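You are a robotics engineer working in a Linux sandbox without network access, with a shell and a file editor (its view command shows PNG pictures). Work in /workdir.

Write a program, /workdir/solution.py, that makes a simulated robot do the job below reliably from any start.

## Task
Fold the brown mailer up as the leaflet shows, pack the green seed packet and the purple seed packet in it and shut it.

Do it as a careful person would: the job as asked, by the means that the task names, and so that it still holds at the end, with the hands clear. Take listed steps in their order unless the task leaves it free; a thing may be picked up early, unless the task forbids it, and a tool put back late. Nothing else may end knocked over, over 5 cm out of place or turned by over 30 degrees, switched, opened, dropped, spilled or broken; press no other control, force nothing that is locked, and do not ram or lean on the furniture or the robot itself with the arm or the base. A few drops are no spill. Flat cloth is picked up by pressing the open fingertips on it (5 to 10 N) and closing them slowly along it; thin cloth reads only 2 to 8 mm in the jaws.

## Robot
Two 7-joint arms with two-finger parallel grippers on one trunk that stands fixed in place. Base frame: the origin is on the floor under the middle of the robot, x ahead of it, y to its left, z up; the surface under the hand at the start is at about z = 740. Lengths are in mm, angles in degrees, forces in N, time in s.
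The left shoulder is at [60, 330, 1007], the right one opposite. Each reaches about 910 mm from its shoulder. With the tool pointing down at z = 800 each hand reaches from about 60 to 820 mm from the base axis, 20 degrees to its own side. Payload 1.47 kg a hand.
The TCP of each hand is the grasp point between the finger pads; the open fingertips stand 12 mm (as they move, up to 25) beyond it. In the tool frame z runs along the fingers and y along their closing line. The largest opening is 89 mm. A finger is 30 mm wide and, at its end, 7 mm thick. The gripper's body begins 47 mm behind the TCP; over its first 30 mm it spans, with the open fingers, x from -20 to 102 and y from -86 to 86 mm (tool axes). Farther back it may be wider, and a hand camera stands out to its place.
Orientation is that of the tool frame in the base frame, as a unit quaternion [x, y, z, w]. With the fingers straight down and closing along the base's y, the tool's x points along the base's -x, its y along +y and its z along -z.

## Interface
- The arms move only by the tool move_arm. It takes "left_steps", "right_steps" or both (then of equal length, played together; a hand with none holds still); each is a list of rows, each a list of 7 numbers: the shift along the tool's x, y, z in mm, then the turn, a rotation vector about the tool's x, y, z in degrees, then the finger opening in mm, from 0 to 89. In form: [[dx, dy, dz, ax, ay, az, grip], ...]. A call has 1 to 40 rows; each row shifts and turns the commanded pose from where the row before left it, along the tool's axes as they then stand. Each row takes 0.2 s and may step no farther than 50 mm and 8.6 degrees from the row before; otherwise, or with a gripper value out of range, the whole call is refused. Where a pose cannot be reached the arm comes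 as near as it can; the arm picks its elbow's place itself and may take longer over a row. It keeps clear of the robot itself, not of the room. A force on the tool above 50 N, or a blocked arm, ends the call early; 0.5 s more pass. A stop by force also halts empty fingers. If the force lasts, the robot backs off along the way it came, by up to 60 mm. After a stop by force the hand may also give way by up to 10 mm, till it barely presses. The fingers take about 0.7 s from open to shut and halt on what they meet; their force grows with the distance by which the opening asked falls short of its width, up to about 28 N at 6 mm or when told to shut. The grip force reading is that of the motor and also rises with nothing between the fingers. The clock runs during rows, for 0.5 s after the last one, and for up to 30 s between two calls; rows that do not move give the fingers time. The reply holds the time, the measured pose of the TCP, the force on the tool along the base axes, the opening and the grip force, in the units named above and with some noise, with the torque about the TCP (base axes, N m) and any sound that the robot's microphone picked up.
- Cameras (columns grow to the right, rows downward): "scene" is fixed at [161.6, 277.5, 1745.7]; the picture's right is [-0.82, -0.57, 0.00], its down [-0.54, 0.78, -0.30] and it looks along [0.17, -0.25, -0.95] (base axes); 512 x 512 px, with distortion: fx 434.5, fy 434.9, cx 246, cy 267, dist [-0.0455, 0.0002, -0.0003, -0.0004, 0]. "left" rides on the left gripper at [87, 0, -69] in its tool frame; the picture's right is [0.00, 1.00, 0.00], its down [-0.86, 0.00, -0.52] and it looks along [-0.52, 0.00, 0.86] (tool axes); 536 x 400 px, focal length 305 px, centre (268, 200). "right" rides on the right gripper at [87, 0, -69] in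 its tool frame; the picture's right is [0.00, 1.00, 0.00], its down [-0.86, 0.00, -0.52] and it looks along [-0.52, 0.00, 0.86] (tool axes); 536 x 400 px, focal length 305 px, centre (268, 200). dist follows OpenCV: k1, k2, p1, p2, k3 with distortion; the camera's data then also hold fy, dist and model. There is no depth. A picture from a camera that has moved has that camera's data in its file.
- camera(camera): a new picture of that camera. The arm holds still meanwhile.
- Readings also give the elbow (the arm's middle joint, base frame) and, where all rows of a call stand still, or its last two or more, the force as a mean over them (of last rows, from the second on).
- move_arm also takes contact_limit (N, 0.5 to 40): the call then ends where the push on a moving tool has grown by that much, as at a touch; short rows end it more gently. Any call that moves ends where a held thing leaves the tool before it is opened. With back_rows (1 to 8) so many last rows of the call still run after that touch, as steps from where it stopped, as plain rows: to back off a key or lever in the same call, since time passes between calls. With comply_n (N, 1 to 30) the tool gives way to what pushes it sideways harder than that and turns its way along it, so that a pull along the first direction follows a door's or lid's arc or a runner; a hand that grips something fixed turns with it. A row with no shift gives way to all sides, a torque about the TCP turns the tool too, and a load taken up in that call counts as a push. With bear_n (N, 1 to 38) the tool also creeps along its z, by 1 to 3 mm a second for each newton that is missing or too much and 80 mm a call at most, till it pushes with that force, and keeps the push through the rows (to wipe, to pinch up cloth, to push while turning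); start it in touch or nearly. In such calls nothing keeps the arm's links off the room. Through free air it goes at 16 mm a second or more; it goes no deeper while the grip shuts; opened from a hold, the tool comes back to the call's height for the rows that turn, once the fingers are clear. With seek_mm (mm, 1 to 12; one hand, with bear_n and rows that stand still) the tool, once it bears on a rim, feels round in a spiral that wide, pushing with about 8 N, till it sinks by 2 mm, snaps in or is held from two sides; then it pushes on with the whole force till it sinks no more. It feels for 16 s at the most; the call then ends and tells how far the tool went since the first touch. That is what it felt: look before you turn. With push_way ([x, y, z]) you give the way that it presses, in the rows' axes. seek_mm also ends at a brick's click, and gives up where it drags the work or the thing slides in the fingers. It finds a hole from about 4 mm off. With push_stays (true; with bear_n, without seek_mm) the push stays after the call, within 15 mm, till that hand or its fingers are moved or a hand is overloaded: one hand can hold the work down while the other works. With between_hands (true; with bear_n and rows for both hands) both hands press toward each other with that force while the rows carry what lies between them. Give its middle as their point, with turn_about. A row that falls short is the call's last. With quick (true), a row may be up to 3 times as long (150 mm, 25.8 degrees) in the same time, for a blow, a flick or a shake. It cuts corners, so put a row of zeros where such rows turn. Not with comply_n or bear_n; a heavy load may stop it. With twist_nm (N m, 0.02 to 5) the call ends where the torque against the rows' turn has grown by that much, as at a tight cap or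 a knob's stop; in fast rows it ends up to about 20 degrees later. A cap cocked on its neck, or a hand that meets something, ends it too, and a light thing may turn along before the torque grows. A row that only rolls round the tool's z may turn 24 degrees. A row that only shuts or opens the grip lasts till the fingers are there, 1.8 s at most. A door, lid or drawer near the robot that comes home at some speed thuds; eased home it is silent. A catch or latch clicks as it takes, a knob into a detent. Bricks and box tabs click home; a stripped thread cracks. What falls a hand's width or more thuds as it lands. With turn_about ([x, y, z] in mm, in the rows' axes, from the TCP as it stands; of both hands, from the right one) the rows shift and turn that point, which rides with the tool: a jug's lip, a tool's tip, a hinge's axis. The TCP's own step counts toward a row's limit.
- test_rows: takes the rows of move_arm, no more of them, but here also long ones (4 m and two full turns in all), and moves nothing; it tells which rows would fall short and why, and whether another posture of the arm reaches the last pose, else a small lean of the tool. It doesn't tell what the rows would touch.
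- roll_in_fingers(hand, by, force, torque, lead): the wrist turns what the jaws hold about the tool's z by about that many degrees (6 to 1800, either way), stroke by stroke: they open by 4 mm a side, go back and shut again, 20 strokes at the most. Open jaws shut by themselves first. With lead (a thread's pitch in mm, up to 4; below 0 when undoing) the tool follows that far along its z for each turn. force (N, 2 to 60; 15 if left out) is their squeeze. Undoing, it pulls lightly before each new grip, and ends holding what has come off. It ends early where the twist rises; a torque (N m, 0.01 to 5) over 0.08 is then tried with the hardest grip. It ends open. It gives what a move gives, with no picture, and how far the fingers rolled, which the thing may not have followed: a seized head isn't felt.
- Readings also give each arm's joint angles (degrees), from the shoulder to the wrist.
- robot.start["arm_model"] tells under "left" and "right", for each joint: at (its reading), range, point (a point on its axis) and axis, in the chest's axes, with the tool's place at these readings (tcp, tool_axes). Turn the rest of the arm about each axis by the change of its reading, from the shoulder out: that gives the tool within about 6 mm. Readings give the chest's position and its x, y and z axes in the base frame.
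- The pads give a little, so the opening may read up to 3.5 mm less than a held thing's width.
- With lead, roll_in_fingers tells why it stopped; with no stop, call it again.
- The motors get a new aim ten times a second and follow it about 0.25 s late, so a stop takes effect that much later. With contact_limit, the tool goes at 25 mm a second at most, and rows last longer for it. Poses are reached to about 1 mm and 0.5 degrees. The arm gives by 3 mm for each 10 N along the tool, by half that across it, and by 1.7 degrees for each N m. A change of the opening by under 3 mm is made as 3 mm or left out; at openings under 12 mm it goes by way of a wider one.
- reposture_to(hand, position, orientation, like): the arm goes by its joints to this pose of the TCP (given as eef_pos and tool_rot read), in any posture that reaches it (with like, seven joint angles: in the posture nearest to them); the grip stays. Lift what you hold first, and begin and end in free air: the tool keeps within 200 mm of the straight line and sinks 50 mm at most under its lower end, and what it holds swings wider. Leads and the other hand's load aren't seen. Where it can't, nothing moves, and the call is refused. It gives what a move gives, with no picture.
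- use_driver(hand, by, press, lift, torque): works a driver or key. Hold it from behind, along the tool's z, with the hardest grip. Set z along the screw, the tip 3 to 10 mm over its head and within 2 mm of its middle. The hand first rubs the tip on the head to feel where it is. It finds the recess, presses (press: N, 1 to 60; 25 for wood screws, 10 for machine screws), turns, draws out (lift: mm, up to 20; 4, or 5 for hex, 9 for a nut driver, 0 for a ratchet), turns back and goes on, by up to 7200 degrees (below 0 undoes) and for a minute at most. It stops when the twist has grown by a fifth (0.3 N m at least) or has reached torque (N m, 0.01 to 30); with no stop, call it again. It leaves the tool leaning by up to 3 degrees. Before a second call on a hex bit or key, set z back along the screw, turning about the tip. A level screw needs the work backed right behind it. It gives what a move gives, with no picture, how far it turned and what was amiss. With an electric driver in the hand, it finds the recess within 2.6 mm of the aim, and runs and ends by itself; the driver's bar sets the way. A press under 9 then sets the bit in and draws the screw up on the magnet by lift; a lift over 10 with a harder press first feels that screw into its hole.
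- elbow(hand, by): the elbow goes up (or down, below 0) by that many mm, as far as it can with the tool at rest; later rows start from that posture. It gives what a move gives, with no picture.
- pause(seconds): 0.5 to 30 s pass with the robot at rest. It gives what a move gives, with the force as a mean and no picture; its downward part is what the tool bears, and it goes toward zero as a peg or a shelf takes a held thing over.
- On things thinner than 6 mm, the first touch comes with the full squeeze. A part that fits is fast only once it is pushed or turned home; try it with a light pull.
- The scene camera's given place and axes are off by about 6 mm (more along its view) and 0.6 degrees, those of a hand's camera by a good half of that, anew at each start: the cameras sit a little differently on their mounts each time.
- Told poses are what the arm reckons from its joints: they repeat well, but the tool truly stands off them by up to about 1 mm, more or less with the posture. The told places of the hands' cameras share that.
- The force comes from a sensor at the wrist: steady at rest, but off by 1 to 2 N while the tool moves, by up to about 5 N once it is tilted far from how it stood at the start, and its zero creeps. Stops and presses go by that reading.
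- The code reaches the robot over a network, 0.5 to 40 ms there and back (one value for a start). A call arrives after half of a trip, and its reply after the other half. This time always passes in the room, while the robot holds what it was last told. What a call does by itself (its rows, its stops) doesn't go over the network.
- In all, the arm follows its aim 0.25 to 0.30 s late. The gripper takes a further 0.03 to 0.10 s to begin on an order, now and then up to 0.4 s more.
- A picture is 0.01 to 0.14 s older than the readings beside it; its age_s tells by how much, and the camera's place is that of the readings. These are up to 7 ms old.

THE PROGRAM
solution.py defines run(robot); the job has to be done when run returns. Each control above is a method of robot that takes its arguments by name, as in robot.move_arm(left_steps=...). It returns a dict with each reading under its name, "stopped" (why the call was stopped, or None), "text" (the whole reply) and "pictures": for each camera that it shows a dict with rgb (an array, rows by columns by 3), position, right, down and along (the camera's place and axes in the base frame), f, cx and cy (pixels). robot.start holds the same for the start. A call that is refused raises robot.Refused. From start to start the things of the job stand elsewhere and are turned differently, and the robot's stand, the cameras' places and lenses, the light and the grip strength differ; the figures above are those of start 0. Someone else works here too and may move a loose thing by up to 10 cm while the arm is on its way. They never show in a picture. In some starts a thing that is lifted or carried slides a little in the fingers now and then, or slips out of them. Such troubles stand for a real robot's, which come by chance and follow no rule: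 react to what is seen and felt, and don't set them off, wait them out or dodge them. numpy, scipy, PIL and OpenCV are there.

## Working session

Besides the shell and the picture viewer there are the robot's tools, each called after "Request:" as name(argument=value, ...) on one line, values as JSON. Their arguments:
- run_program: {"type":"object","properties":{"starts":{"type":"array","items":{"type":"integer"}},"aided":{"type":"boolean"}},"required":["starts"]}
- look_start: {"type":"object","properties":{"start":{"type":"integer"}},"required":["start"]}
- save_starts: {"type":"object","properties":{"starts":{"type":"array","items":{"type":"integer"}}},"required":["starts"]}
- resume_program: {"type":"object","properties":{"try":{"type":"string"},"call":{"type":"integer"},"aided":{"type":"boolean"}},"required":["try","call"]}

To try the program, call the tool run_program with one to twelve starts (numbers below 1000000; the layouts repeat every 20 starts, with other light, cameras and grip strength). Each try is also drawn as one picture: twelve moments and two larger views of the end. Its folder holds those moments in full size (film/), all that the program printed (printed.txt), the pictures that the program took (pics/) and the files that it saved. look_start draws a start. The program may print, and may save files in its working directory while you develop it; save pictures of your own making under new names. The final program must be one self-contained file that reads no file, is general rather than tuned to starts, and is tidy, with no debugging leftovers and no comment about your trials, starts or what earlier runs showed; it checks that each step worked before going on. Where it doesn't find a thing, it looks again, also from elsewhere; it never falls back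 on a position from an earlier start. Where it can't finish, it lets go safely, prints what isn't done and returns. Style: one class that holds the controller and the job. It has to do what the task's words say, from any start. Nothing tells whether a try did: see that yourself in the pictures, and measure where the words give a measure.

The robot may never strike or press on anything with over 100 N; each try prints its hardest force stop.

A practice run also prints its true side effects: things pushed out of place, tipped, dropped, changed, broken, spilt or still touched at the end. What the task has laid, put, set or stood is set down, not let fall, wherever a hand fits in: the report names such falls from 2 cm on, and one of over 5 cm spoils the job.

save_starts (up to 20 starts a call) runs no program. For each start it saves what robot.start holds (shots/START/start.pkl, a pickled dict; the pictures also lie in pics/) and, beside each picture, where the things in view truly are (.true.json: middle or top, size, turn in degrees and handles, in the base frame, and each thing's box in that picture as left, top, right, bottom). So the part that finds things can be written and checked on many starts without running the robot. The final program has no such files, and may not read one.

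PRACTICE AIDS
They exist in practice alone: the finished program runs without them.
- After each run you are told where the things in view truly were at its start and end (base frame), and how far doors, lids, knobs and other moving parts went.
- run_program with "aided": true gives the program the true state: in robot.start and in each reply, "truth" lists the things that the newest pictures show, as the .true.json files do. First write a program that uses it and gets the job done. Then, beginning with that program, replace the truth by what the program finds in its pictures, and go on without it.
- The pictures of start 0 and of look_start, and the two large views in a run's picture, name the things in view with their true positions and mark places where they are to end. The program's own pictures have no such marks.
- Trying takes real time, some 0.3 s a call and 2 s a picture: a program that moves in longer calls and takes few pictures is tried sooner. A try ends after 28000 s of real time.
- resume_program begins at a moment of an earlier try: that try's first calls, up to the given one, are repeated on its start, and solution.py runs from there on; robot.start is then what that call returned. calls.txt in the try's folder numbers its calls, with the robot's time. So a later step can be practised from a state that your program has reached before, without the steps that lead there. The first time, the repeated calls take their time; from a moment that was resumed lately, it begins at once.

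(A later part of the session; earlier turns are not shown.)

```bash
cd /workdir; cat src/e_job.py
```

```text
    # ---------------------------------------------------------------- holding the mailer

    def hover(self, hand, pose):
        """Takes a hand to a mailer-frame pose, and makes sure there that the mailer hasn't moved."""
        confirmed = False
        for _ in range(4):
            place = self.place
            self.travel(hand, self.world(pose))
            if self.duty[OTHER[hand]] or confirmed:
                return
            if not self.glance(hand):
                self.look(hand)
                confirmed = np.abs(self.place - place).max() < 5
            elif np.abs(self.place - place).max() < 5:
                self.place = place
                return
        raise RuntimeError('the mailer does not keep its place')

    def hold(self, hand, pose, push):
        """Presses the mailer down on the table."""
        self.hover(hand, moved(pose, 55 * Z))
        self.go(hand, [moved(pose, 15 * Z)], step=20)
        self.tare(hand)
        self.duty[hand] = 'press'
        self.go(hand, [moved(pose, -8 * Z)], step=4, limit=3)
        self.bear(hand, push)
        return lowest_tip(self.local(self.measured(hand)))[2] - lowest_tip(pose)[2]

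    def pinch(self, hand):
        """Takes the front wall between the fingers; the other hand then lets go of it."""
        if self.duty[hand] == 'pinch':
            return
        s = SIGN[hand]
        pose = opened(wall_pinch(s, bool(self.packed)), 40)
        entry = moved(pose, -30 * cosd(self.angles['front wall']) * X)
        self.hover(hand, moved(entry, (0, 14 * s, 60)))
        self.duty[hand] = 'pinch'
        self.ease(hand, [entry], limit=8)
        self.go(hand, [opened(pose, 14)])
        self.tare(hand)
        if not 1.2 < self.set_grip(hand, 0) < 6:
            raise RuntimeError('the fingers missed the front wall')
        self.angles['front wall'] = 90.0
        if self.duty[OTHER[hand]] == 'pinch':
            self.let_go(OTHER[hand])
        self.bear(hand, 8, level=False)

    def let_go(self, hand):
        if self.duty[hand] == 'pinch':
            self.nudge(hand, 2 * Z)
            self.set_grip(hand, 30)
            self.nudge(hand, (0, 15 * SIGN[hand], 65), step=20)
        elif self.duty[hand]:
            self.bear(hand, 5)
            self.nudge(hand, 45 * Z, step=12)
        self.duty[hand] = None

    def bring(self, place):
        """Slides the mailer to a place: by its front wall, or pressed under both hands while flat."""
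        hands = self.carriers(place)
        if len(hands) == 1:
            self.pinch(hands[0])
            self.withdraw(OTHER[hands[0]])
            self.nudge(hands[0], 3 * Z)
        else:
            for hand in hands:
                self.hold(hand, slide_hold(SIGN[hand]), 8)
        places = self.place + np.linspace(0, 1, 7)[1:, None] * (place - self.place)
        self.move({hand: [self.world(self.local(self.aim[hand]), p) for p in places] for hand in hands},
                  step=12, sweep=4)
        self.place = place
        for hand in hands:
            if self.duty[hand] == 'press':
                self.let_go(hand)
            elif self.reading[hand + '_width'] < 1.2:
                raise RuntimeError('the front wall slipped out of the fingers')
            else:
                self.bear(hand, 8, level=False)
        self.look(self.idle_hand())

    def drive_home(self, hand, poses, most, seconds):
        """Drives a fold on until it resists, and holds it there so that the crease sets."""
        for pose in poses:
            self.go(hand, [pose], step=8)
            if np.linalg.norm(self.force(hand)) > most:
                break
        self.call('pause', seconds=min(seconds, 30))

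    def check(self, name, least):
        if self.angles[name] < least:
            raise RuntimeError(f'the {name} stands at {self.angles[name]:.0f} degrees only')

    # ---------------------------------------------------------------------------- folding

    def fold_front(self, attempt):
        """A pad bites the front wall's edge and lifts it; the finger then folds it well over."""
        ears = [side + ' front ear' for side in SIGN]
        if attempt:
            self.look('right', ('front wall', 0, 100))
            if self.angles['front wall'] < 50:
                self.angles.update(dict.fromkeys(ears, 0.0))
        hand = self.station('front', SIGN)
        s, holder = SIGN[hand], OTHER[hand]
        height = self.hold(holder, BASE_HOLD, 25) + 0.9
        if abs(height) > 1.5 and not attempt:
            self.table += height
            self.calibrate()
        self.travel(hand, self.world(moved(front_bite(s), (-6, 0, 70))))
        self.glance(hand)
        start = 15 if self.is_flat() else self.angles['front wall'] - 15
        if self.is_flat() and not any(self.lift_edge(hand, bite) for bite in (11, 13, 15)):
            raise RuntimeError('the front wall does not come up')
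        self.go(hand, [moved(front_push(s, start), (-14, 0, 30)), moved(front_push(s, start), -8 * X)], step=15)
        self.tare(hand)
        self.go(hand, [front_push(s, a) for a in np.arange(start, 141, 5)], step=8)
        self.drive_home(hand, [front_push(s, a) for a in (145, 149, 153, 157)], 15, 15 + 5 * attempt)
        self.angles.update(dict.fromkeys(ears, -14.0), **{'front wall': 85.0})
        self.go(hand, [front_push(s, a) for a in range(145, 60, -10)], step=12)
        self.nudge(hand, FRONT_RETREAT)
        self.look(hand, ('front wall', 0, 100))
        self.check('front wall', 72)
        self.let_go(holder)

    def lift_edge(self, hand, bite):
        """True if the edge has stayed on the pad all the way up."""
        pose = moved(front_bite(SIGN[hand]), -6 * X)
        self.go(hand, [moved(pose, 25 * Z), moved(pose, 5 * Z)], step=15)
        self.tare(hand)
        self.nudge(hand, -6 * Z, step=3)
        self.bear(hand, 2.5, level=False)
        self.nudge(hand, 6 * X, step=3)
        for _ in range(10):
            push, _, weight = self.force(hand) * (-1, 1, 1)
            missing = bite - (push - 0.5 * max(0, weight))
            if missing < 0.7:
                break
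            self.nudge(hand, (min(2, 0.6 * missing), 0, np.clip(0.2 * (weight - 2), -0.5, 0.5)))
        pose = self.local(self.aim[hand])
        self.go(hand, [edge_raised(pose, a) for a in (12, 24, 36, 48)], step=20)
        lifted = self.force(hand)[0] < -1.2
        self.nudge(hand, (-38, 0, 0), step=10)
        return lifted

    def fold_back(self, attempt):
        """The crease is broken by swinging the base up; then the wall is pushed well over."""
        self.look('right' if attempt else self.idle_hand(), ('back wall', 0, 100), ('front wall', 40, 100))
        hand = self.station('back', SIGN)
        s, holder = SIGN[hand], OTHER[hand]
        self.pinch(hand)
        self.look(holder)
        if self.angles['back wall'] < 25:
            self.hold(holder, back_hold(-s), 18)
            grasp = moved(self.local(self.aim[hand]), 2 * Z)
            self.go(hand, [base_raised(grasp, a) for a in range(0, 101, 10)], step=15, rest=10)
            self.go(hand, [base_raised(grasp, a) for a in range(90, 29, -10)], step=15)
            self.let_go(holder)
            self.go(hand, [base_raised(grasp, a) for a in (20, 10, 0)], step=10)
            self.angles['back wall'] = 40.0
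            self.look(holder, ('back wall', 0, 70))
            self.check('back wall', 25)
        self.hold(holder, side_hold(-s), 25)
        self.let_go(hand)
        self.look(hand)
        start = min(self.angles['back wall'] - 8, 65)
        entry = back_entry(s, start)
        self.travel(hand, self.world(entry[0]))
        self.go(hand, entry[1:])
        self.tare(hand)
        self.go(hand, [back_push(s, a) for a in np.arange(start, 141, 5)], step=15)
        self.drive_home(hand, [back_push(s, a) for a in (145, 149, 153, 157)], 13, 15 + 5 * attempt)
        self.go(hand, back_retreat(s), step=12)
        self.angles.update({'back wall': 85.0, 'left back ear': -7.0, 'right back ear': -7.0})
        self.look(hand, ('back wall', 20, 100))
        self.check('back wall', 80)
        self.pinch(hand)
        self.let_go(holder)

    def idle_hand(self):
        return min(SIGN, key=lambda hand: (self.duty[hand] is not None, -SIGN[hand] * self.place[1]))

    def take_up(self, step, sides, *folds):
        """Readies a step on one of these sides: the mailer placed, and pinched by the other hand."""
        hand = self.station(step, sides)
        self.pinch(OTHER[hand])
        self.look(hand, *((f'{hand} {name}', low, high) for name, low, high in folds))
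        return hand

    def sides_without(self, part):
        return [side for side in SIGN if f'{side} {part}' not in self.done]

    def fold_ears(self, attempt):
        """A fingertip sweeps each ear of one side almost flat against its wall."""
        if attempt:
            self.look(self.idle_hand())
        hand = self.take_up('ears', self.sides_without('ears'), ('front ear', -50, 120), ('back ear', -50, 120))
        self.turn_ears_in(hand)
        self.done.add(f'{hand} ears')

    def turn_ears_in(self, hand):
        s, ears = SIGN[hand], {f'{hand} back ear': 1, f'{hand} front ear': -1}
        for seconds in (6, 20, 30):
            short = [name for name in ears if self.angles[name] < 85]
            if not short:
                return
            for name in short:
                start = np.clip(self.angles[name] - 25, -60, 30)
                way = [ear_push(s, ears[name], a) for a in (*np.linspace(start, 90, 10), *range(95, 166, 10))]
                self.travel(hand, self.world(ear_entry(s, ears[name], start)))
                self.go(hand, way[:1], step=15)
                self.go(hand, way[1:], step=10)
                self.call('pause', seconds=seconds)
                self.go(hand, way[-2:9:-1] + [moved(way[10], (0, 15 * s, 5)), moved(way[10], (0, 60 * s, 70))], step=15)
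                self.angles[name] = 92.0
            self.look(hand, *((name, -50, 120) for name in ears))
        for name in ears:
            self.check(name, 80)

    def fold_side(self, attempt):
        """Stands one side wall up, rolls its inner wall down over the ears and seats the tab."""
        sides = self.sides_without('side')
        folds = [('wall', 0, 94), ('inner wall', 0, 100)] * 2 if attempt else []
        if attempt:
            self.look(self.idle_hand(), *((f'{side} {name}', *span) for side in sides for name, *span in folds))
        begun = [side for side in sides if self.angles[f'{side} wall'] > 30]
        hand = self.take_up('side', begun or sides, *folds)
        s, wall = SIGN[hand], f'{hand} wall'
        if self.angles[wall] < 30:
            self.look(hand, (f'{hand} front ear', 40, 120), (f'{hand} back ear', 40, 120))
            self.turn_ears_in(hand)
        if self.angles[wall] < LATCHED and len(sides) == 2:
            self.right_back_wall(hand)
        if self.angles[wall] < 30:
            self.stand_side_up(hand)
        if self.angles[wall] < LATCHED:
            self.clicked = False
            self.roll_side_in(hand, 10 + 5 * attempt)
        else:
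            astride = opened(side_clamp(s)[0], 30)
            self.travel(hand, self.world(moved(astride, 66 * Z)))
            self.tare(hand)
            self.ease(hand, [astride])
        self.drag_tab_down(hand)
        self.seat_tab(hand)
        if not self.clicked and attempt < 3:
            raise RuntimeError(f'the {hand} tab has not clicked home')
        self.done.add(f'{hand} side')
        held = ['front wall', 'back wall'] + [name for name in NAMES if hand in name and 'wing' not in name]
        self.angles.update(dict.fromkeys(held, 90.0))
        self.locked.update(held)

    def right_back_wall(self, hand):
        """While the back wall leans back, its ears stand in the way of the rims."""
        way = back_righting(SIGN[hand])
        self.travel(hand, self.world(way[0]))
        self.go(hand, way[1:], step=15, rest=25)
        self.go(hand, way[-2::-1], step=20)
        self.angles['back wall'] = 85.0

    def stand_side_up(self, hand):
        """The holding hand tips the mailer, so that the other can get under its side."""
        s, holder, wall = SIGN[hand], OTHER[hand], f'{hand} wall'
        sweep, grasp = side_sweep(s), self.local(self.aim[holder])
        self.travel(hand, self.world(moved(sweep[0], 60 * Z)))
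        tilted = moved(swung(grasp, -78.5 * s * Y, turn(X, 10 * s)), 2 * Z)
        self.move({hand: [self.world(sweep[0])], holder: [self.world(tilted)]}, step=15, sweep=3)
        self.go(hand, sweep[1:2], step=10)
        self.move({hand: [self.world(sweep[2])], holder: [self.world(grasp)]}, sweep=3)
        self.bear(holder, 12, level=False)
        self.go(hand, sweep[3:5], step=10)
        self.ease(hand, sweep[5:], limit=15, rest=15)
        self.go(hand, sweep[-2:5:-1] + [side_pose(s, 130, 100, 45, 0), side_pose(s, 170, 130, 45, 0)], step=15)
        self.angles.update({wall: 50.0, f'{hand} rim': 35.0, f'{hand} inner wall': 5.0})
        self.look(hand, (wall, 0, 90), (f'{hand} inner wall', 0, 70))
        self.check(wall, 30)

    def roll_side_in(self, hand, seconds):
        """The rim's crease is set first: it then presses the tab into its slot as that comes over it."""
        s = SIGN[hand]
        catch = side_catch(s)
        self.travel(hand, self.world(moved(catch[0], (0, 10 * s, 55))))
        self.go(hand, catch[:1], step=15)
        self.tare(hand)
        self.ease(hand, catch[1:], limit=15)
        self.drive_home(hand, rim_crease(s), 10, seconds)
        self.angles.update({f'{hand} wall': 52.0, f'{hand} rim': 56.0, f'{hand} inner wall': 30.0})
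        for _ in range(3):
            for pose in side_roll(s):
                self.go(hand, [pose], limit=20, sweep=4)
                if np.linalg.norm(self.force(hand)) > 12 or self.reading[hand + '_width'] > pose[2] + 8:
                    break
            else:
                return
            self.set_grip(hand, min(89, self.reading[hand + '_width'] + 10))
        raise RuntimeError(f'the {hand} side jams')

    def drag_tab_down(self, hand):
        """Clamped against the ears, the inner wall has its tab over the slot; the pads drag it in."""
        wall = f'{hand} wall'
        if self.set_grip(hand, 0) > 20:
            raise RuntimeError(f'the {hand} inner wall does not lie against the ears')
        self.go(hand, side_clamp(SIGN[hand]), sweep=2, rest=1)
        top = self.measured(hand)[0][2]
        for _ in range(12):
            push = self.force(hand)
            if top - self.measured(hand)[0][2] > 3 or np.linalg.norm(push) > 40:
                break
            self.nudge(hand, 0.1 * push * (1, 1, 0) - np.clip(0.25 * (42 - push[2]), 1, 3) * Z)
        self.move({hand: [opened(self.measured(hand), 0)]})
        self.set_grip(hand, 25)
        self.nudge(hand, 66 * Z, step=20)
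        self.angles.update({f'{hand} {part}': 90.0 for part in ('wall', 'rim', 'inner wall', 'front ear', 'back ear')})
< truncated lines 313-332 >
...----------------------- packing

    def seek_packet(self, colour):
        """Looks over the table, from several places, for a packet that isn't where it was."""
        self.packets.pop(colour, None)
        for hand, y, x in (('right', -150, 440), ('left', 250, 440), ('right', -300, 520), ('right', 30, 360)):
            if not self.duty[hand]:
                self.note_packets(self.overview({hand: y}, x))
            if colour in self.packets:
                return
        raise RuntimeError(f'the {colour} packet is not in sight')

    def grips_for(self, colour, hands):
        """(hand, pose) of the grips on a packet that the arms can make, the roomiest first."""
        x, y, yaw = self.packets[colour]
        grips = []
        for hand, way in ((hand, yaw + half) for hand in hands for half in (0, 180)):
            pose = packet_grip(x, y, way, self.floor_at(x, y), 76)
            spare = self.spare(hand, [pose, moved(pose, 70 * Z)]).min()
            corners = box_points(hand_boxes(pose), CORNERS)
            room = min((corners[:, 2] - self.table - map_value(self.heights, corners)).min(), 0)
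            room += min(box_distances(hand_boxes(pose), mailer_points(self.shape())).min() - 10, 0) * 10
            if spare > 5:
                far = np.linalg.norm(pose[0] - self.arms[hand]['point'][0])
                grips.append((room + min(spare, 30) - far / 10, hand, pose))
        return [grip[1:] for grip in sorted(grips, key=lambda grip: -grip[0])]

    def pick(self, colour, hands):
        """Lifts a packet a little with one of these hands, and returns that hand."""
        for height in (70, 110, 55, 150):
            if colour not in self.packets:
                self.seek_packet(colour)
            grips = self.grips_for(colour, hands)
            if not grips:
                raise RuntimeError(f'the {colour} packet is out of reach')
            hand, pose = grips[0]
            self.let_go(hand)
            self.travel(hand, *(moved(pose, (height + more) * Z) for more in (0, 40)))
            found = self.find_packet(self.snap(hand), colour)
            if not found:
                del self.packets[colour]
                continue
            x, y, yaw = self.packets[colour] = found[0][1]
            aimed = bearing(pose[1][:, 0])
            grip = packet_grip(x, y, aimed + wrap(2 * (yaw - aimed)) / 2, self.floor_at(x, y), 76)
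            if np.linalg.norm(grip[0] - pose[0]) < 20:
                break
        else:
            raise RuntimeError(f'the {colour} packet does not keep its place')
        self.move({hand: [moved(grip, 30 * Z)]}, step=20)
        if not self.move({hand: [grip]}, limit=6):
            raise RuntimeError(f'the fingers met something at the {colour} packet')
        self.load[hand] = colour
        if abs(self.set_grip(hand, 44) - PACKET[1]) > 5:
            raise RuntimeError(f'the fingers missed the {colour} packet')
        self.seated = self.seat_in_hand(hand)
        self.move({hand: [moved(self.aim[hand], 28 * Z)]}, step=10)
        return hand

    def seat_in_hand(self, hand):
        """How far toward the camera and downward from the fingertips the held packet appears."""
        view, (position, axes, _) = self.snap(hand), self.measured(hand)
        level = axes @ turn(Y, 15)
        middle = position + reach(PACKET[1]) * axes[:, 2] - 2 * level[:, 2]
        patches = self.blobs(view, self.load[hand])
        if not patches or self.reading[hand + '_width'] < PACKET[1] - 6:
            raise RuntimeError('the packet is no longer in the fingers')
        outline = max(patches, key=cv2.contourArea)

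        def score(v):
            return self.packet_overlap(view, outline, middle + level @ vec(v[0], 0, v[1]), level @ turn(Y, v[2]))

        return self.climb(score, np.zeros(3), (5, 4, 6))[0][:2]

    def set_down(self, hand, grip, sunk):
        """Lowers the held packet toward a base-frame grip and lets it go. False if it rests too high."""
        if self.move({hand: [moved(grip, (10 + max(0, sunk)) * Z)]}, limit=4):
            self.move({hand: [moved(grip, -5 * Z)]}, step=3, limit=4)
        if self.measured(hand)[0][2] > grip[0][2] + 15 + max(0, sunk):
            self.move({hand: [moved(self.aim[hand], 12 * Z)]})
            return False
        self.set_grip(hand, 62)
        self.load[hand] = None
        self.move({hand: [moved(self.aim[hand], 75 * Z)]}, step=20)
        return True

    def park(self, colour, room, place):
        """Moves a packet to a free spot; room maps the distance from what must stay clear."""
        hand = self.pick(colour, SIGN)
        taken = self.with_packets(self.heights) > 0
        room = np.minimum.reduce([room, distance_to(taken), distance_to(~self.support) + 10,
                                  distance_to(map_of(mailer_points(self.shape())))])
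        spots = MAP_POINTS[::3, ::3][room[::3, ::3] > 60]
        worth = np.minimum(np.linalg.norm(spots - place[:2], axis=1), 380) \
            - 0.3 * np.linalg.norm(spots - self.packets[colour][:2], axis=1)
        grips = [packet_grip(x, y, bearing(vec(x, y, 0) - self.arms[hand]['point'][0]) + aside, self.table + 6, 44)
                 for x, y in spots[np.argsort(-worth)][:90:3] for aside in (0, 45, -45, 90, -90)]
        goals = [moved(grip, 22 * Z) for grip, room in zip(grips, self.clearances(hand, grips)) if room.min() > 0]
        self.travel(hand, *goals[:20])
        self.set_down(hand, moved(self.aim[hand], -28 * Z), 10)
        self.packets[colour] = vec(*self.aim[hand][0][:2], bearing(self.aim[hand][1][:, 0]))
        self.note_packets([self.snap(hand)])

    def pack(self, attempt):
        """Lays the next packet in the middle of the box, the second on the first."""
        colour = next(c for c in COLOURS if c not in self.packed)
        if attempt:
            self.look(self.idle_hand())
        if colour not in self.packets:
            self.seek_packet(colour)
        hands = sorted({hand for hand, _ in self.grips_for(colour, SIGN)},
                       key=lambda h: -SIGN[h] * (self.packets[colour][1] - self.place[1]))
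        inside = self.in_box(*self.packets[colour][:2])
        hand = hands[0] if inside and hands else self.station('pack', hands[:1] or ['right'])
        for h in SIGN:
            self.let_go(h)
        self.look(OTHER[hand])
        self.pick(colour, [hand])
        self.glance(OTHER[hand])
        self.withdraw(OTHER[hand])
        if not inside:
            self.travel(hand, *(self.world(packet_grip(0, 165 * SIGN[hand], 180, z, 44)) for z in (28, 75)))
        self.lay_in(hand)
        self.packets.pop(colour)
        self.look(hand)
        self.set_grip(hand, 89)
        self.note_packets([self.snap(hand)])
        if colour not in self.packets or np.abs(self.in_mailer(*self.packets[colour][:2]) / (12, 35)).max() > 1:
            raise RuntimeError(f'the {colour} packet does not lie in the middle of the box')
        self.packed.append(colour)

    def lay_in(self, hand):
        """Sets the held packet down in the box, clear of where the flap will come."""
        for _ in range(4):
            along, sunk = self.seat_in_hand(hand) - self.seated
            self.travel(hand, self.world(packet_grip(along - 12, 0, 180, 82 + max(0, sunk), 44)))
            place = self.place
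            if self.glance(hand) and apart(self.place, place) > 15:
                continue
            along, sunk = self.seat_in_hand(hand) - self.seated
            grip = self.world(packet_grip(2 + along, 0, 180, self.floor_at(*self.place[:2]) - self.table, 44))
            self.move({hand: [moved(grip, (self.aim[hand][0][2] - grip[0][2]) * Z)]})
            if self.set_down(hand, grip, sunk):
                return
        raise RuntimeError('the packet does not go in')

    # --------------------------------------------------------------------------- shutting

    def turn_wing_in(self, hand):
        s, name = SIGN[hand], f'{hand} wing'
        for seconds in (5, 20, 30):
            if self.angles[name] >= 89:
                return
            start = np.clip(self.angles[name] - 25, 0, 45)
            way = [wing_push(s, a, self.angles['lid']) for a in (*np.linspace(start, 90, 8), *range(95, 166, 10))]
            entry = moved(way[0], 14 * X)
            self.travel(hand, self.world(moved(entry, (0, 40 * s, 10))))
            self.go(hand, [entry] + way, step=10)
            self.call('pause', seconds=seconds)
            self.go(hand, way[-2:7:-1] + [moved(way[8], (0, 15 * s, 5)), moved(way[8], (0, 70 * s, 45))], step=15)
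            self.angles[name] = 93.0
            self.look(hand, ('lid', -30, 30), (name, 0, 120))
        self.check(name, 86)

    def fold_wing(self, attempt):
        """Folds the first wing; its side is then free for a hand that holds the box by the rim."""
        if attempt:
            self.look(self.idle_hand())
        hand = self.take_up('wing', [OTHER[self.station('lid', SIGN)]], ('wing', 0, 120))
        self.turn_wing_in(hand)
        self.done.add(f'{hand} wing')

    def shut(self, attempt):
        """Folds the other wing, creases the flap, tucks it in and presses the lid home."""
        hand = self.sides_without('wing')[0]
        s, holder = SIGN[hand], OTHER[hand]
        tucked = attempt and self.is_tucked(hand)
        if self.angles['lid'] < 10:
            self.station('lid', [hand])
        self.hold(holder, rim_hold(-s), 22)
        self.let_go(hand)
        self.look(hand)
        if tucked:
            self.travel(hand, self.world(moved(lid_press(s, 70, 80, 0), 25 * Z)))
        else:
            if self.angles['lid'] > 10:
                self.raise_lid(hand)
            self.turn_wing_in(hand)
            if self.angles['flap'] < 55:
                self.crease_flap(hand)
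            self.tip_lid(hand)
            self.tuck(hand)
        self.press_lid(hand)
        self.let_go(holder)
        if not self.is_tucked(hand):
            raise RuntimeError('the lid springs open again')

    def is_tucked(self, hand):
        self.look(hand, *[('lid', -50, 94), ('flap', 0, 110)] * 2)
        return self.angles['lid'] > TUCKED and self.angles['flap'] > TUCKED

    def raise_lid(self, hand):
        """Pushes a half-shut lid back until it stays upright, so that all can be done again."""
        way = [lid_lift(lid, self.angles['flap']) for lid in np.linspace(self.angles['lid'], -50, 10)]
        self.travel(hand, self.world(moved(way[0], (-15, 0, 60))))
        self.ease(hand, [moved(way[0], -15 * X)], limit=8)
        self.go(hand, way, step=15, rest=10)
        self.go(hand, way[-2:2:-1] + [moved(way[3], (-25, 0, 50))], step=15)
        self.angles['lid'] = 0.0
        self.look(hand, *[('lid', -50, 40), ('flap', 0, 100)] * 2, (f'{hand} wing', 45, 120))

    def crease_flap(self, hand):
        """Pinches the flap and lays the lid back under it."""
        s, lid = SIGN[hand], self.angles['lid']
        tilt = min(lid + self.angles['flap'], 20)
        pose = flap_pinch(s, lid, tilt, 56)
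        self.travel(hand, self.world(moved(pose, -50 * pose[1][:, 2])))
        self.ease(hand, [pose], limit=8)
        if not 1.2 < self.set_grip(hand, 0) < 6:
            raise RuntimeError('the fingers missed the flap')
        self.go(hand, [flap_pinch(s, lid + k * (-90 - lid), tilt + k * (30 - tilt)) for k in np.linspace(0, 1, 11)],
                step=12, rest=15)
        self.go(hand, [flap_pinch(s, a, 28) for a in range(-80, -39, 10)], step=15)
        if self.reading[hand + '_width'] < 1.2:
            raise RuntimeError('the flap slipped out of the fingers')
        self.set_grip(hand, 30)
        self.move({hand: [moved(self.aim[hand], -50 * self.aim[hand][1][:, 2])]})
        self.angles.update({'lid': -42.0, 'flap': 66.0})

    def tip_lid(self, hand):
        """Pushes the lid far enough forward that it stays leaning over the box."""
        start = max(self.angles['lid'] - 5, -47)
        entry = moved(lid_push(start), 14 * X)
        self.travel(hand, self.world(moved(entry, 70 * Z)))
        self.go(hand, [entry], step=20)
        self.go(hand, [lid_push(a) for a in np.linspace(start, 70, 10)], step=15, rest=5)
        self.go(hand, [lid_push(a) for a in range(60, 11, -12)] + [moved(lid_push(12), (10, 0, 50))], step=15)
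        self.angles['lid'] = 29.0
        self.look(hand, ('lid', -30, 60), ('flap', 0, 100))
        self.check('lid', 18)
        self.check('flap', 40)

    def tuck(self, hand):
        """Guides the flap in behind the front wall while the lid comes down."""
        s, lid, flap = SIGN[hand], self.angles['lid'], self.angles['flap']
        entry = tuck_grip(s, lid, flap, np.interp(lid + flap, (90, 150), (-20, 10)), slack=16)
        self.travel(hand, self.world(moved(entry, 45 * Z)))
        self.ease(hand, [entry], limit=8)
        self.ease(hand, tuck_way(s, lid), step=5, sweep=4)
        self.ease(hand, lid_way(s), step=5, sweep=4)

    def press_lid(self, hand):
        """The height at which the finger comes to rest tells whether the lid is flush."""
        home = lid_press(SIGN[hand], 93, 80, 0)
        for limit in (6, 9):
            self.go(hand, [home], step=3, limit=limit)
            gap = self.local(self.measured(hand))[0][2] - home[0][2]
            if gap < 6:
                break
        self.nudge(hand, 60 * Z, step=15)
        self.angles.update({'lid': 90.0, 'flap': 90.0})
        if gap >= 6:
            raise RuntimeError('the lid does not go home')

    # ---------------------------------------------------------------------------- the job

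    def steps(self):
        return [('find the mailer', lambda attempt: self.survey()),
                ('fold the front wall up', self.fold_front),
                ('fold the back wall up', self.fold_back),
                ('turn the first two ears in', self.fold_ears),
                ('turn the other two ears in', self.fold_ears),
                ('fold the first side', self.fold_side),
                ('fold the second side', self.fold_side),
                ('pack the green packet', self.pack),
                ('pack the purple packet', self.pack),
                ('fold the first wing', self.fold_wing),
                ('shut the lid', self.shut)]

    def perform(self, title, step):
        """Tries a step several times, each try from a fresh look. True once it has worked."""
        for attempt in range(5):
            try:
                step(attempt)
                self.shunned = []
                return True
            except (RuntimeError, self.robot.Refused) as trouble:
                print(f'{title}: {trouble}')
                self.back_off()
        return False

    def run(self):
        left = self.steps()
        while left and self.perform(*left[0]):
            left.pop(0)
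        for hand in SIGN:
            self.withdraw(hand)
        print('Not done: ' + ', '.join(title for title, _ in left) if left else 'The mailer is packed and shut.')


def run(robot):
    Packer(robot).run()
```

```bash
cd /workdir; sed -n 310,336p src/e_job.py; cat src/c_motion.py
```

```text
        self.set_grip(hand, 25)
        self.nudge(hand, 66 * Z, step=20)
        self.angles.update({f'{hand} {part}': 90.0 for part in ('wall', 'rim', 'inner wall', 'front ear', 'back ear')})
        self.look(hand, (wall, 30, 94))
        if self.angles[wall] < LATCHED:
            self.angles.update({f'{hand} rim': 56.0, f'{hand} inner wall': 60.0})
            raise RuntimeError(f'the {hand} side springs open again')
        self.angles[wall] = 90.0

    def seat_tab(self, hand):
        """Presses on the rim, so that the tab goes all the way home."""
        self.travel(hand, *map(self.world, over_rim(SIGN[hand])))
        self.nudge(hand, -27 * Z, step=8)
        self.tare(hand)
        self.bear(hand, 22, level=False)
        if not self.clicked:
            self.bear(hand, 34, level=False)
        self.nudge(hand, 40 * Z, step=15)
        self.angles['back wall'] = 90.0
        self.look(hand, (f'{hand} wall', 30, 94))
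        self.check(f'{hand} wall', LATCHED)

    # ---------------------------------------------------------------------------- packing

    def seek_packet(self, colour):
        """Looks over the table, from several places, for a packet that isn't where it was."""
        self.packets.pop(colour, None)


class Packer:
    """The controller and the job. A step that doesn't work out raises RuntimeError."""

    def __init__(self, robot):
        self.robot = robot
        self.reading = robot.start
        self.arms = {hand: self.read_arm(hand) for hand in SIGN}
        self.aim = {hand: self.measured(hand) for hand in SIGN}
        self.zero = {hand: np.zeros(3) for hand in SIGN}
        self.duty = dict.fromkeys(SIGN)
        self.load = dict.fromkeys(SIGN)
        self.seated = np.zeros(2)
        self.clicked = False
        self.white = {hand: np.ones(3) for hand in SIGN}
        self.mount = {hand: np.zeros(6) for hand in SIGN}
        self.table = 740.0
        self.survey_views = []
        self.blocked = np.ones(MAP_POINTS.shape[:2], bool)
        self.support = ~self.blocked
        self.heights = np.full(self.blocked.shape, 120.0)
        self.place = None
        self.angles = dict.fromkeys(NAMES, 0.0)
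        self.packets = {}
        self.packed = []
        self.done = set()
        self.locked = {side + ' rim' for side in SIGN}
        self.shunned = []

    # ------------------------------------------------------------------------- kinematics

    def read_arm(self, hand):
        model = self.robot.start['arm_model'][hand]
        chest, axes = vec(*self.robot.start['chest position']), np.array(self.robot.start['chest axes'])
        return dict(at=vec(*model['at']), range=np.array(model['range']),
                    point=np.array(model['point']) @ axes + chest, axis=unit(np.array(model['axis']) @ axes),
                    tcp=vec(*model['tcp']) @ axes + chest, tool=(np.array(model['tool_axes']) @ axes).T)

    def forward(self, hand, joints):
        """TCPs, tool axes, and points and directions of the joints' axes, for rows of joint angles."""
        arm = self.arms[hand]
        rotation, shift = np.tile(np.eye(3), (len(joints), 1, 1)), np.zeros((len(joints), 3))
        points, axes = [], []
        for point, axis, angle in zip(arm['point'], arm['axis'], (joints - arm['at']).T):
            points.append(rotation @ point + shift)
            axes.append(rotation @ axis)
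            rotation = rotation @ turn(axis, angle)
            shift = points[-1] - rotation @ point
        return rotation @ arm['tcp'] + shift, rotation @ arm['tool'], np.stack(points, 1), np.stack(axes, 1)

    def solve(self, hand, positions, tools):
        """Joint angles with the elbow up for rows of tool poses, and the degrees they have to spare."""
        arm = self.arms[hand]
        joints = np.tile(vec(0, 0, 0, 110, 0, 70, 0), (len(positions), 1))
        joints[:, 0] = bearing(positions - 250 * tools[:, :, 2] - arm['point'][0]) * np.sign(arm['axis'][0, 2])
        _, now, _, axes = self.forward(hand, joints)
        joints[:, 6] = np.degrees(np.arctan2(dot(np.cross(now[:, :, 0], tools[:, :, 0]), axes[:, 6]),
                                             dot(now[:, :, 0], tools[:, :, 0])))
        used = [0, 1, 3, 4, 5, 6]
        for _ in range(16):
            tcp, now, points, axes = self.forward(hand, joints)
            miss = np.c_[(positions - tcp) / 300, Rotation.from_matrix(tools @ now.transpose(0, 2, 1)).as_rotvec()]
            slopes = np.concatenate([np.cross(axes, tcp[:, None] - points) / 300, axes], 2)[:, used]
            change = np.degrees(np.linalg.solve(slopes @ slopes.transpose(0, 2, 1) + 1e-3 * np.eye(6),
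                                                slopes @ miss[..., None])[..., 0])
            joints[:, used] += change * np.minimum(1, 20 / (np.abs(change).max(1, keepdims=True) + 1e-9))
        joints[:, 6] = wrap(joints[:, 6])
        # The elbow must not come straight, nor the wrist in line with the forearm.
        low = np.maximum(arm['range'][:, 0], (-180, -180, -180, 22, -180, 5, -180))
        spare = np.minimum(joints - low, arm['range'][:, 1] - joints).min(1)
        wrist_out = np.linalg.norm((points[:, 4:] - arm['point'][0])[..., :2], axis=-1).min(1)
        sound = (np.linalg.norm(miss, axis=1) < 0.01) & (wrist_out > 150) & (points[:, 4:, 0].min(1) > 60)
        return joints, np.where(sound, spare, -1)

    def posture(self, hand, pose):
        return self.solve(hand, pose[0][None], pose[1][None])[0][0]

    def spare(self, hand, poses):
        return self.solve(hand, np.array([p[0] for p in poses]), np.array([p[1] for p in poses]))[1]

    def joints(self, hand):
        return vec(*self.reading[hand + '_joint angles'])

    def links(self, hand, joints):
        """Points along the forearm, at the flange and the elbow, and along the upper arm, for rows of joint angles."""
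        _, _, points, axes = self.forward(hand, joints)
        shoulder, _, upper, elbow, wrist, _, flange = np.split(points, 7, axis=1)
        up = axes[:, 4:5] * np.sign(dot(axes[:, 4:5], elbow - wrist))[..., None]
        return np.concatenate([wrist + np.arange(0, 301, 60)[:, None] * up, flange, elbow,
                               shoulder + vec(0.3, 0.65, 1)[:, None] * (upper - shoulder)], 1)

    # ----------------------------------------------------------------------------- moving

    def call(self, control, **arguments):
        """Calls a control of the robot, and keeps its readings and what it has heard."""
        reply = getattr(self.robot, control)(**arguments)
        self.clicked |= 'click' in reply['text']
        if 'left_eef_pos' in reply:
            self.reading = reply
        return reply

    def measured(self, hand):
        return (vec(*self.reading[hand + '_eef_pos']), Rotation.from_quat(self.reading[hand + '_tool_rot']).as_matrix(),
                float(np.clip(self.reading[hand + '_width'], 0, 89)))

    def world(self, pose, place=None):
        x, y, yaw = self.place if place is None else place
        return moved(swung(pose, np.zeros(3), turn(Z, yaw)), (x, y, self.table))

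    def local(self, pose):
        x, y, yaw = self.place
        return swung(moved(pose, -vec(x, y, self.table)), np.zeros(3), turn(Z, -yaw))

    def tare(self, hand):
        self.zero[hand] = vec(*self.reading[hand + '_wrist_force'])

    def force(self, hand):
        """The force on a hand since it was tared, in the mailer's axes."""
        return turn(Z, -self.place[2]) @ (vec(*self.reading[hand + '_wrist_force']) - self.zero[hand])

    def move(self, paths, step=30, sweep=8, rest=0, limit=None):
        """Leads hands together through base-frame poses. False if a push of limit N ended it."""
        ends = {hand: [self.aim[hand]] for hand in paths}
        for goals in zip(*paths.values()):
            count = max(steps_between(way[-1], goal, step, sweep) for way, goal in zip(ends.values(), goals))
            for way, goal in zip(ends.values(), goals):
                way += between(way[-1], goal, count)
        ends = {hand: way[1:] + way[-1:] * rest for hand, way in ends.items()}
        options = {} if limit is None else {'contact_limit': limit}
        while any(ends.values()):
            rows = {hand + '_steps': rows_through([self.aim[hand]] + way[:40]) for hand, way in ends.items()}
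            self.call('move_arm', **rows, **options)
            why = self.reading['stopped'] or ('out of reach' in self.reading['text'] and 'a pose is out of reach')
            row = re.search(r'row (\d+)', why or '')
            played = int(row.group(1)) if row else 40
            self.aim.update({hand: way[:played][-1] for hand, way in ends.items()})
            if why:
                rest_of_way = {hand: way[played - 1:] or way[-1:] for hand, way in ends.items()}
                return not self.after_stop(why, paths, limit) and self.move(rest_of_way, step, sweep, 0, limit)
            ends = {hand: way[40:] for hand, way in ends.items()}
        return True

    def after_stop(self, why, moving, limit):
        """A stop takes the push off both hands: renews the holder's. True if it was a touch."""
        meant = dict(self.aim)
        self.aim = {hand: opened(self.measured(hand), meant[hand][2]) for hand in SIGN}
        touch = bool(limit) and 'changed' in why
        if 'held thing left' in why:
            if any(self.load[hand] for hand in moving):
                raise RuntimeError('the packet slipped out of the fingers')
            if any(self.duty[hand] == 'pinch' and self.reading[hand + '_width'] < 1.2 for hand in moving):
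                raise RuntimeError('the front wall slipped out of the fingers')
        elif not touch:
            if 'reach' in why or 'blocked' in why:
                self.shun_place()
            raise RuntimeError(why)
        for hand in SIGN:
            if self.duty[hand] and hand not in moving:
                self.move({hand: [meant[hand]]})
        return touch

    def shun_place(self):
        """The next try of this step is to have the mailer stand elsewhere."""
        if self.place is not None:
            self.shunned.append(self.place)

    def go(self, hand, poses, **options):
        """Leads a hand through mailer-frame poses."""
        return self.move({hand: [self.world(pose) for pose in poses]}, **options)

    def ease(self, hand, poses, limit=12, **options):
        """The same, where nothing should resist."""
        if not self.go(hand, poses, limit=limit, **options):
            raise RuntimeError(f'the {hand} hand met something in its way')

    def nudge(self, hand, shift, **options):
        return self.go(hand, [moved(self.local(self.aim[hand]), shift)], **options)

    def set_grip(self, hand, opening):
        self.move({hand: [opened(self.aim[hand], opening)]}, rest=3)
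        return self.reading[hand + '_width']

    def bear(self, hand, push, level=True):
        """Creeps until the hand presses down with that force; with level, without a side force."""
        give = vec(0.15 * level, 0.15 * level, 0.28)
        for _ in range(8):
            miss = push * Z - self.force(hand)
            if abs(miss[2]) < max(1, 0.15 * push) and np.abs(miss * give).max() < 0.7:
                return
            self.nudge(hand, np.clip(-give * miss, -4, 4))
        if self.force(hand)[2] < 0.25 * push:
            raise RuntimeError(f'the {hand} hand found nothing to press on')

    def clearances(self, hand, poses):
        """For each base-frame pose: the room to the mailer, the other hand, its arm and the table."""
        other = OTHER[hand]
        mailer = np.zeros((1, 3)) if self.place is None else mailer_points(self.shape())
        fellow, links = hand_boxes(self.aim[other]), self.links(other, self.joints(other)[None])[0]
        joints, spare = self.solve(hand, np.array([p[0] for p in poses]), np.array([p[1] for p in poses]))
        heights = self.with_packets(self.heights)
        for pose, own_links, degrees in zip(poses, self.links(hand, joints), spare):
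            boxes = hand_boxes(pose)
            if self.load[hand]:
                held = (pose[0] + 17 * pose[1][:, 2], PACKET / 2, pose[1] @ turn(Y, 15))
                boxes = [np.concatenate([part, [extra]]) for part, extra in zip(boxes, held)]
            corners = box_points(boxes, CORNERS)
            yield vec(box_distances(boxes, mailer).min(), box_distances(boxes, box_points(fellow)).min(),
                      arm_room(boxes, own_links, fellow, links) if degrees > 0 else -1000,
                      (corners[:, 2] - self.table - map_value(heights, corners)).min())

    def detours(self, hand, start, goal, free, thorough):
        """Ways to try: (pose after the start, pose before the goal, least height, bulge between them)."""
        homeward = unit((self.arms[hand]['point'][0] - (start[0] + goal[0]) / 2) * (0.3, 1, 0))
        if not thorough:
            for back, height, aside in ((0, 0, 0), (0, 110, 0), (0, 180, 0), (70, 0, 0), (70, 180, 0), (0, 260, 0),
                                        (0, 180, 110), (70, 260, 0), (70, 180, 110), (0, 260, 110), (70, 260, 110)):
                out, into = (moved(p, -back * (p[0][2] < self.table + 180) * p[1][:, 2]) for p in (start, goal))
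                yield out, into, height, aside * homeward
            return
        chance = np.random.default_rng(0)
        shifts = chance.uniform((-150, -150, 0), (150, 150, 120), (30, 3))
        outs, intos = ([end] + [moved(end, shift) for shift in shifts if free([end, moved(end, shift)])]
                       for end in (start, goal))
        for _ in range(80):
            yield (outs[chance.integers(len(outs))], intos[chance.integers(len(intos))],
                   chance.choice((0, 0, 180, 260, 320)), chance.uniform(0, 150) * homeward + chance.uniform(0, 60) * Z)

    def reaches(self, hand, way):
        """Whether the arm, as it stands, can follow these base-frame poses."""
        rows = rows_through([self.aim[hand]] + way)
        return 'fall short' not in self.call('test_rows', **{hand + '_steps': rows})['text']

    def route(self, hand, goal, thorough=False):
        """A free way to a base-frame pose, or None. The wrist turns as its joints allow."""
        start, first = self.aim[hand], self.joints(hand)
        last, spare = self.solve(hand, goal[0][None], goal[1][None])
        at_start, at_goal = self.clearances(hand, [start, goal])
        if spare[0] < 3 or (at_goal[:3] < (0, 0, 12)).any():
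            return None

        def free(way):
            # A hand that starts or ends in a tight spot may be as close on its way out or in.
            poses = [p for a, b in zip(way, way[1:]) for p in between(a, b, steps_between(a, b, 25, 15))]
            for pose, room in zip(poses, self.clearances(hand, poses)):
                allowed = [ends - 3 + 0.15 * np.linalg.norm(pose[0] - end[0])
                           for ends, end in ((at_start, start), (at_goal, goal))]
                if (room < np.minimum(14, np.minimum(*allowed))).any():
                    return False
            return True

        shares = np.linspace(0, 1, 11)
        tools = self.forward(hand, first + shares[:, None] * (last - first))[1]
        tools = [start[1], *Rotation.from_matrix(tools[1:-1]).as_matrix(), goal[1]]
        for out, into, height, bulge in self.detours(hand, start, goal, free, thorough):
            a, b = (p + max(0, self.table + height - p[2]) * Z for p in (out[0], into[0]))
            way = [(a + k * (b - a) + min(1, 4 * k, 4 - 4 * k) * bulge, tool, goal[2] if k else start[2])
                   for k, tool in zip(shares, tools)]
            way = [start, out, *way, into, goal]
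            if free(way):
                way = [pose for before, pose in zip(way, way[1:])
                       if np.linalg.norm(pose[0] - before[0]) > 0.1 or pose[1] is not before[1]] or [goal]
                if self.reaches(hand, way):
                    return way
        return None

    def travel(self, hand, *goals):
        """Takes a hand through free air to the first of the base-frame poses that it can get to."""
        for thorough in (False, False, True):
            way = next(filter(None, (self.route(hand, goal, thorough) for goal in goals)), None)
            if way:
                self.move({hand: way}, step=25 if self.load[hand] else 45, sweep=8.5, rest=1)
                self.straighten(hand, way[-1])
                self.aim[hand] = opened(self.measured(hand), way[-1][2])
                return
            if not self.duty[OTHER[hand]]:
                self.withdraw(OTHER[hand])
        self.shun_place()
        raise RuntimeError(f'the {hand} hand finds no free way')

    def straighten(self, hand, pose):
        """Takes the arm by its joints to a pose in free air, unless its elbow is up there already."""
        position, axes, _ = pose
        joints = self.posture(hand, pose)
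        if np.abs(joints - self.joints(hand)).max() > 30 and not self.load[hand]:
            with suppress(self.robot.Refused):
                self.call('reposture_to', hand=hand, position=position.tolist(), like=joints.tolist(),
                          orientation=Rotation.from_matrix(axes).as_quat().tolist())
                self.aim[hand] = opened(pose, self.aim[hand][2])

    def home(self, hand):
        return vec(330, 420 * SIGN[hand], self.table + 330), down(0), self.aim[hand][2]

    def withdraw(self, hand):
        """Takes an idle hand up and out of the way."""
        goal = self.home(hand)
        if np.linalg.norm(self.aim[hand][0] - goal[0]) > 5:
            way = self.route(hand, goal) or self.route(hand, goal, thorough=True)
            self.move({hand: way or []}, step=45, sweep=8.5)

    def draw_out(self, hand):
        """Draws a hand back and up; if a joint is at its limit, the wrist turns away from that meanwhile."""
        position, axes, opening = self.aim[hand]
        joints = self.joints(hand) + vec(0, 0.15, 0.3)[:, None] * (self.posture(hand, self.home(hand)) - self.joints(hand))
        goals = [(position + 35 * Z - 50 * axes[:, 2], tool, opening) for tool in self.forward(hand, joints)[1]]
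        self.move({hand: [next((goal for goal in goals if self.reaches(hand, [goal])), goals[-1])]}, step=12)

    def unwind(self, hand):
        """Takes an arm whose elbow has swung round up and home."""
        if np.abs(self.posture(hand, self.aim[hand]) - self.joints(hand)).max() > 30:
            for _ in range(3):
                if self.aim[hand][0][2] < self.table + 270:
                    self.draw_out(hand)
            self.straighten(hand, self.home(hand))

    def back_off(self):
        """Lets go of everything and draws both hands out of the work, for a fresh try."""
        for hand in sorted(SIGN, key=lambda h: self.duty[h] is not None):
            try:
                self.aim[hand] = opened(self.measured(hand), self.aim[hand][2])
                if self.load[hand] and self.reading[hand + '_width'] > 10:
                    self.move({hand: [moved(self.aim[hand], (self.table - self.aim[hand][0][2]) * Z)]}, limit=4)
                    self.set_grip(hand, 62)
                elif self.aim[hand][2] < 10 and self.reading[hand + '_width'] > 1.5:
                    self.set_grip(hand, self.reading[hand + '_width'] + 18)
                self.load[hand] = self.duty[hand] = None
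                if self.aim[hand][0][2] < self.table + 200:
                    self.draw_out(hand)
                self.unwind(hand)
            except (RuntimeError, self.robot.Refused) as trouble:
                print(f'backing off: {trouble}')
            self.load[hand] = self.duty[hand] = None
```

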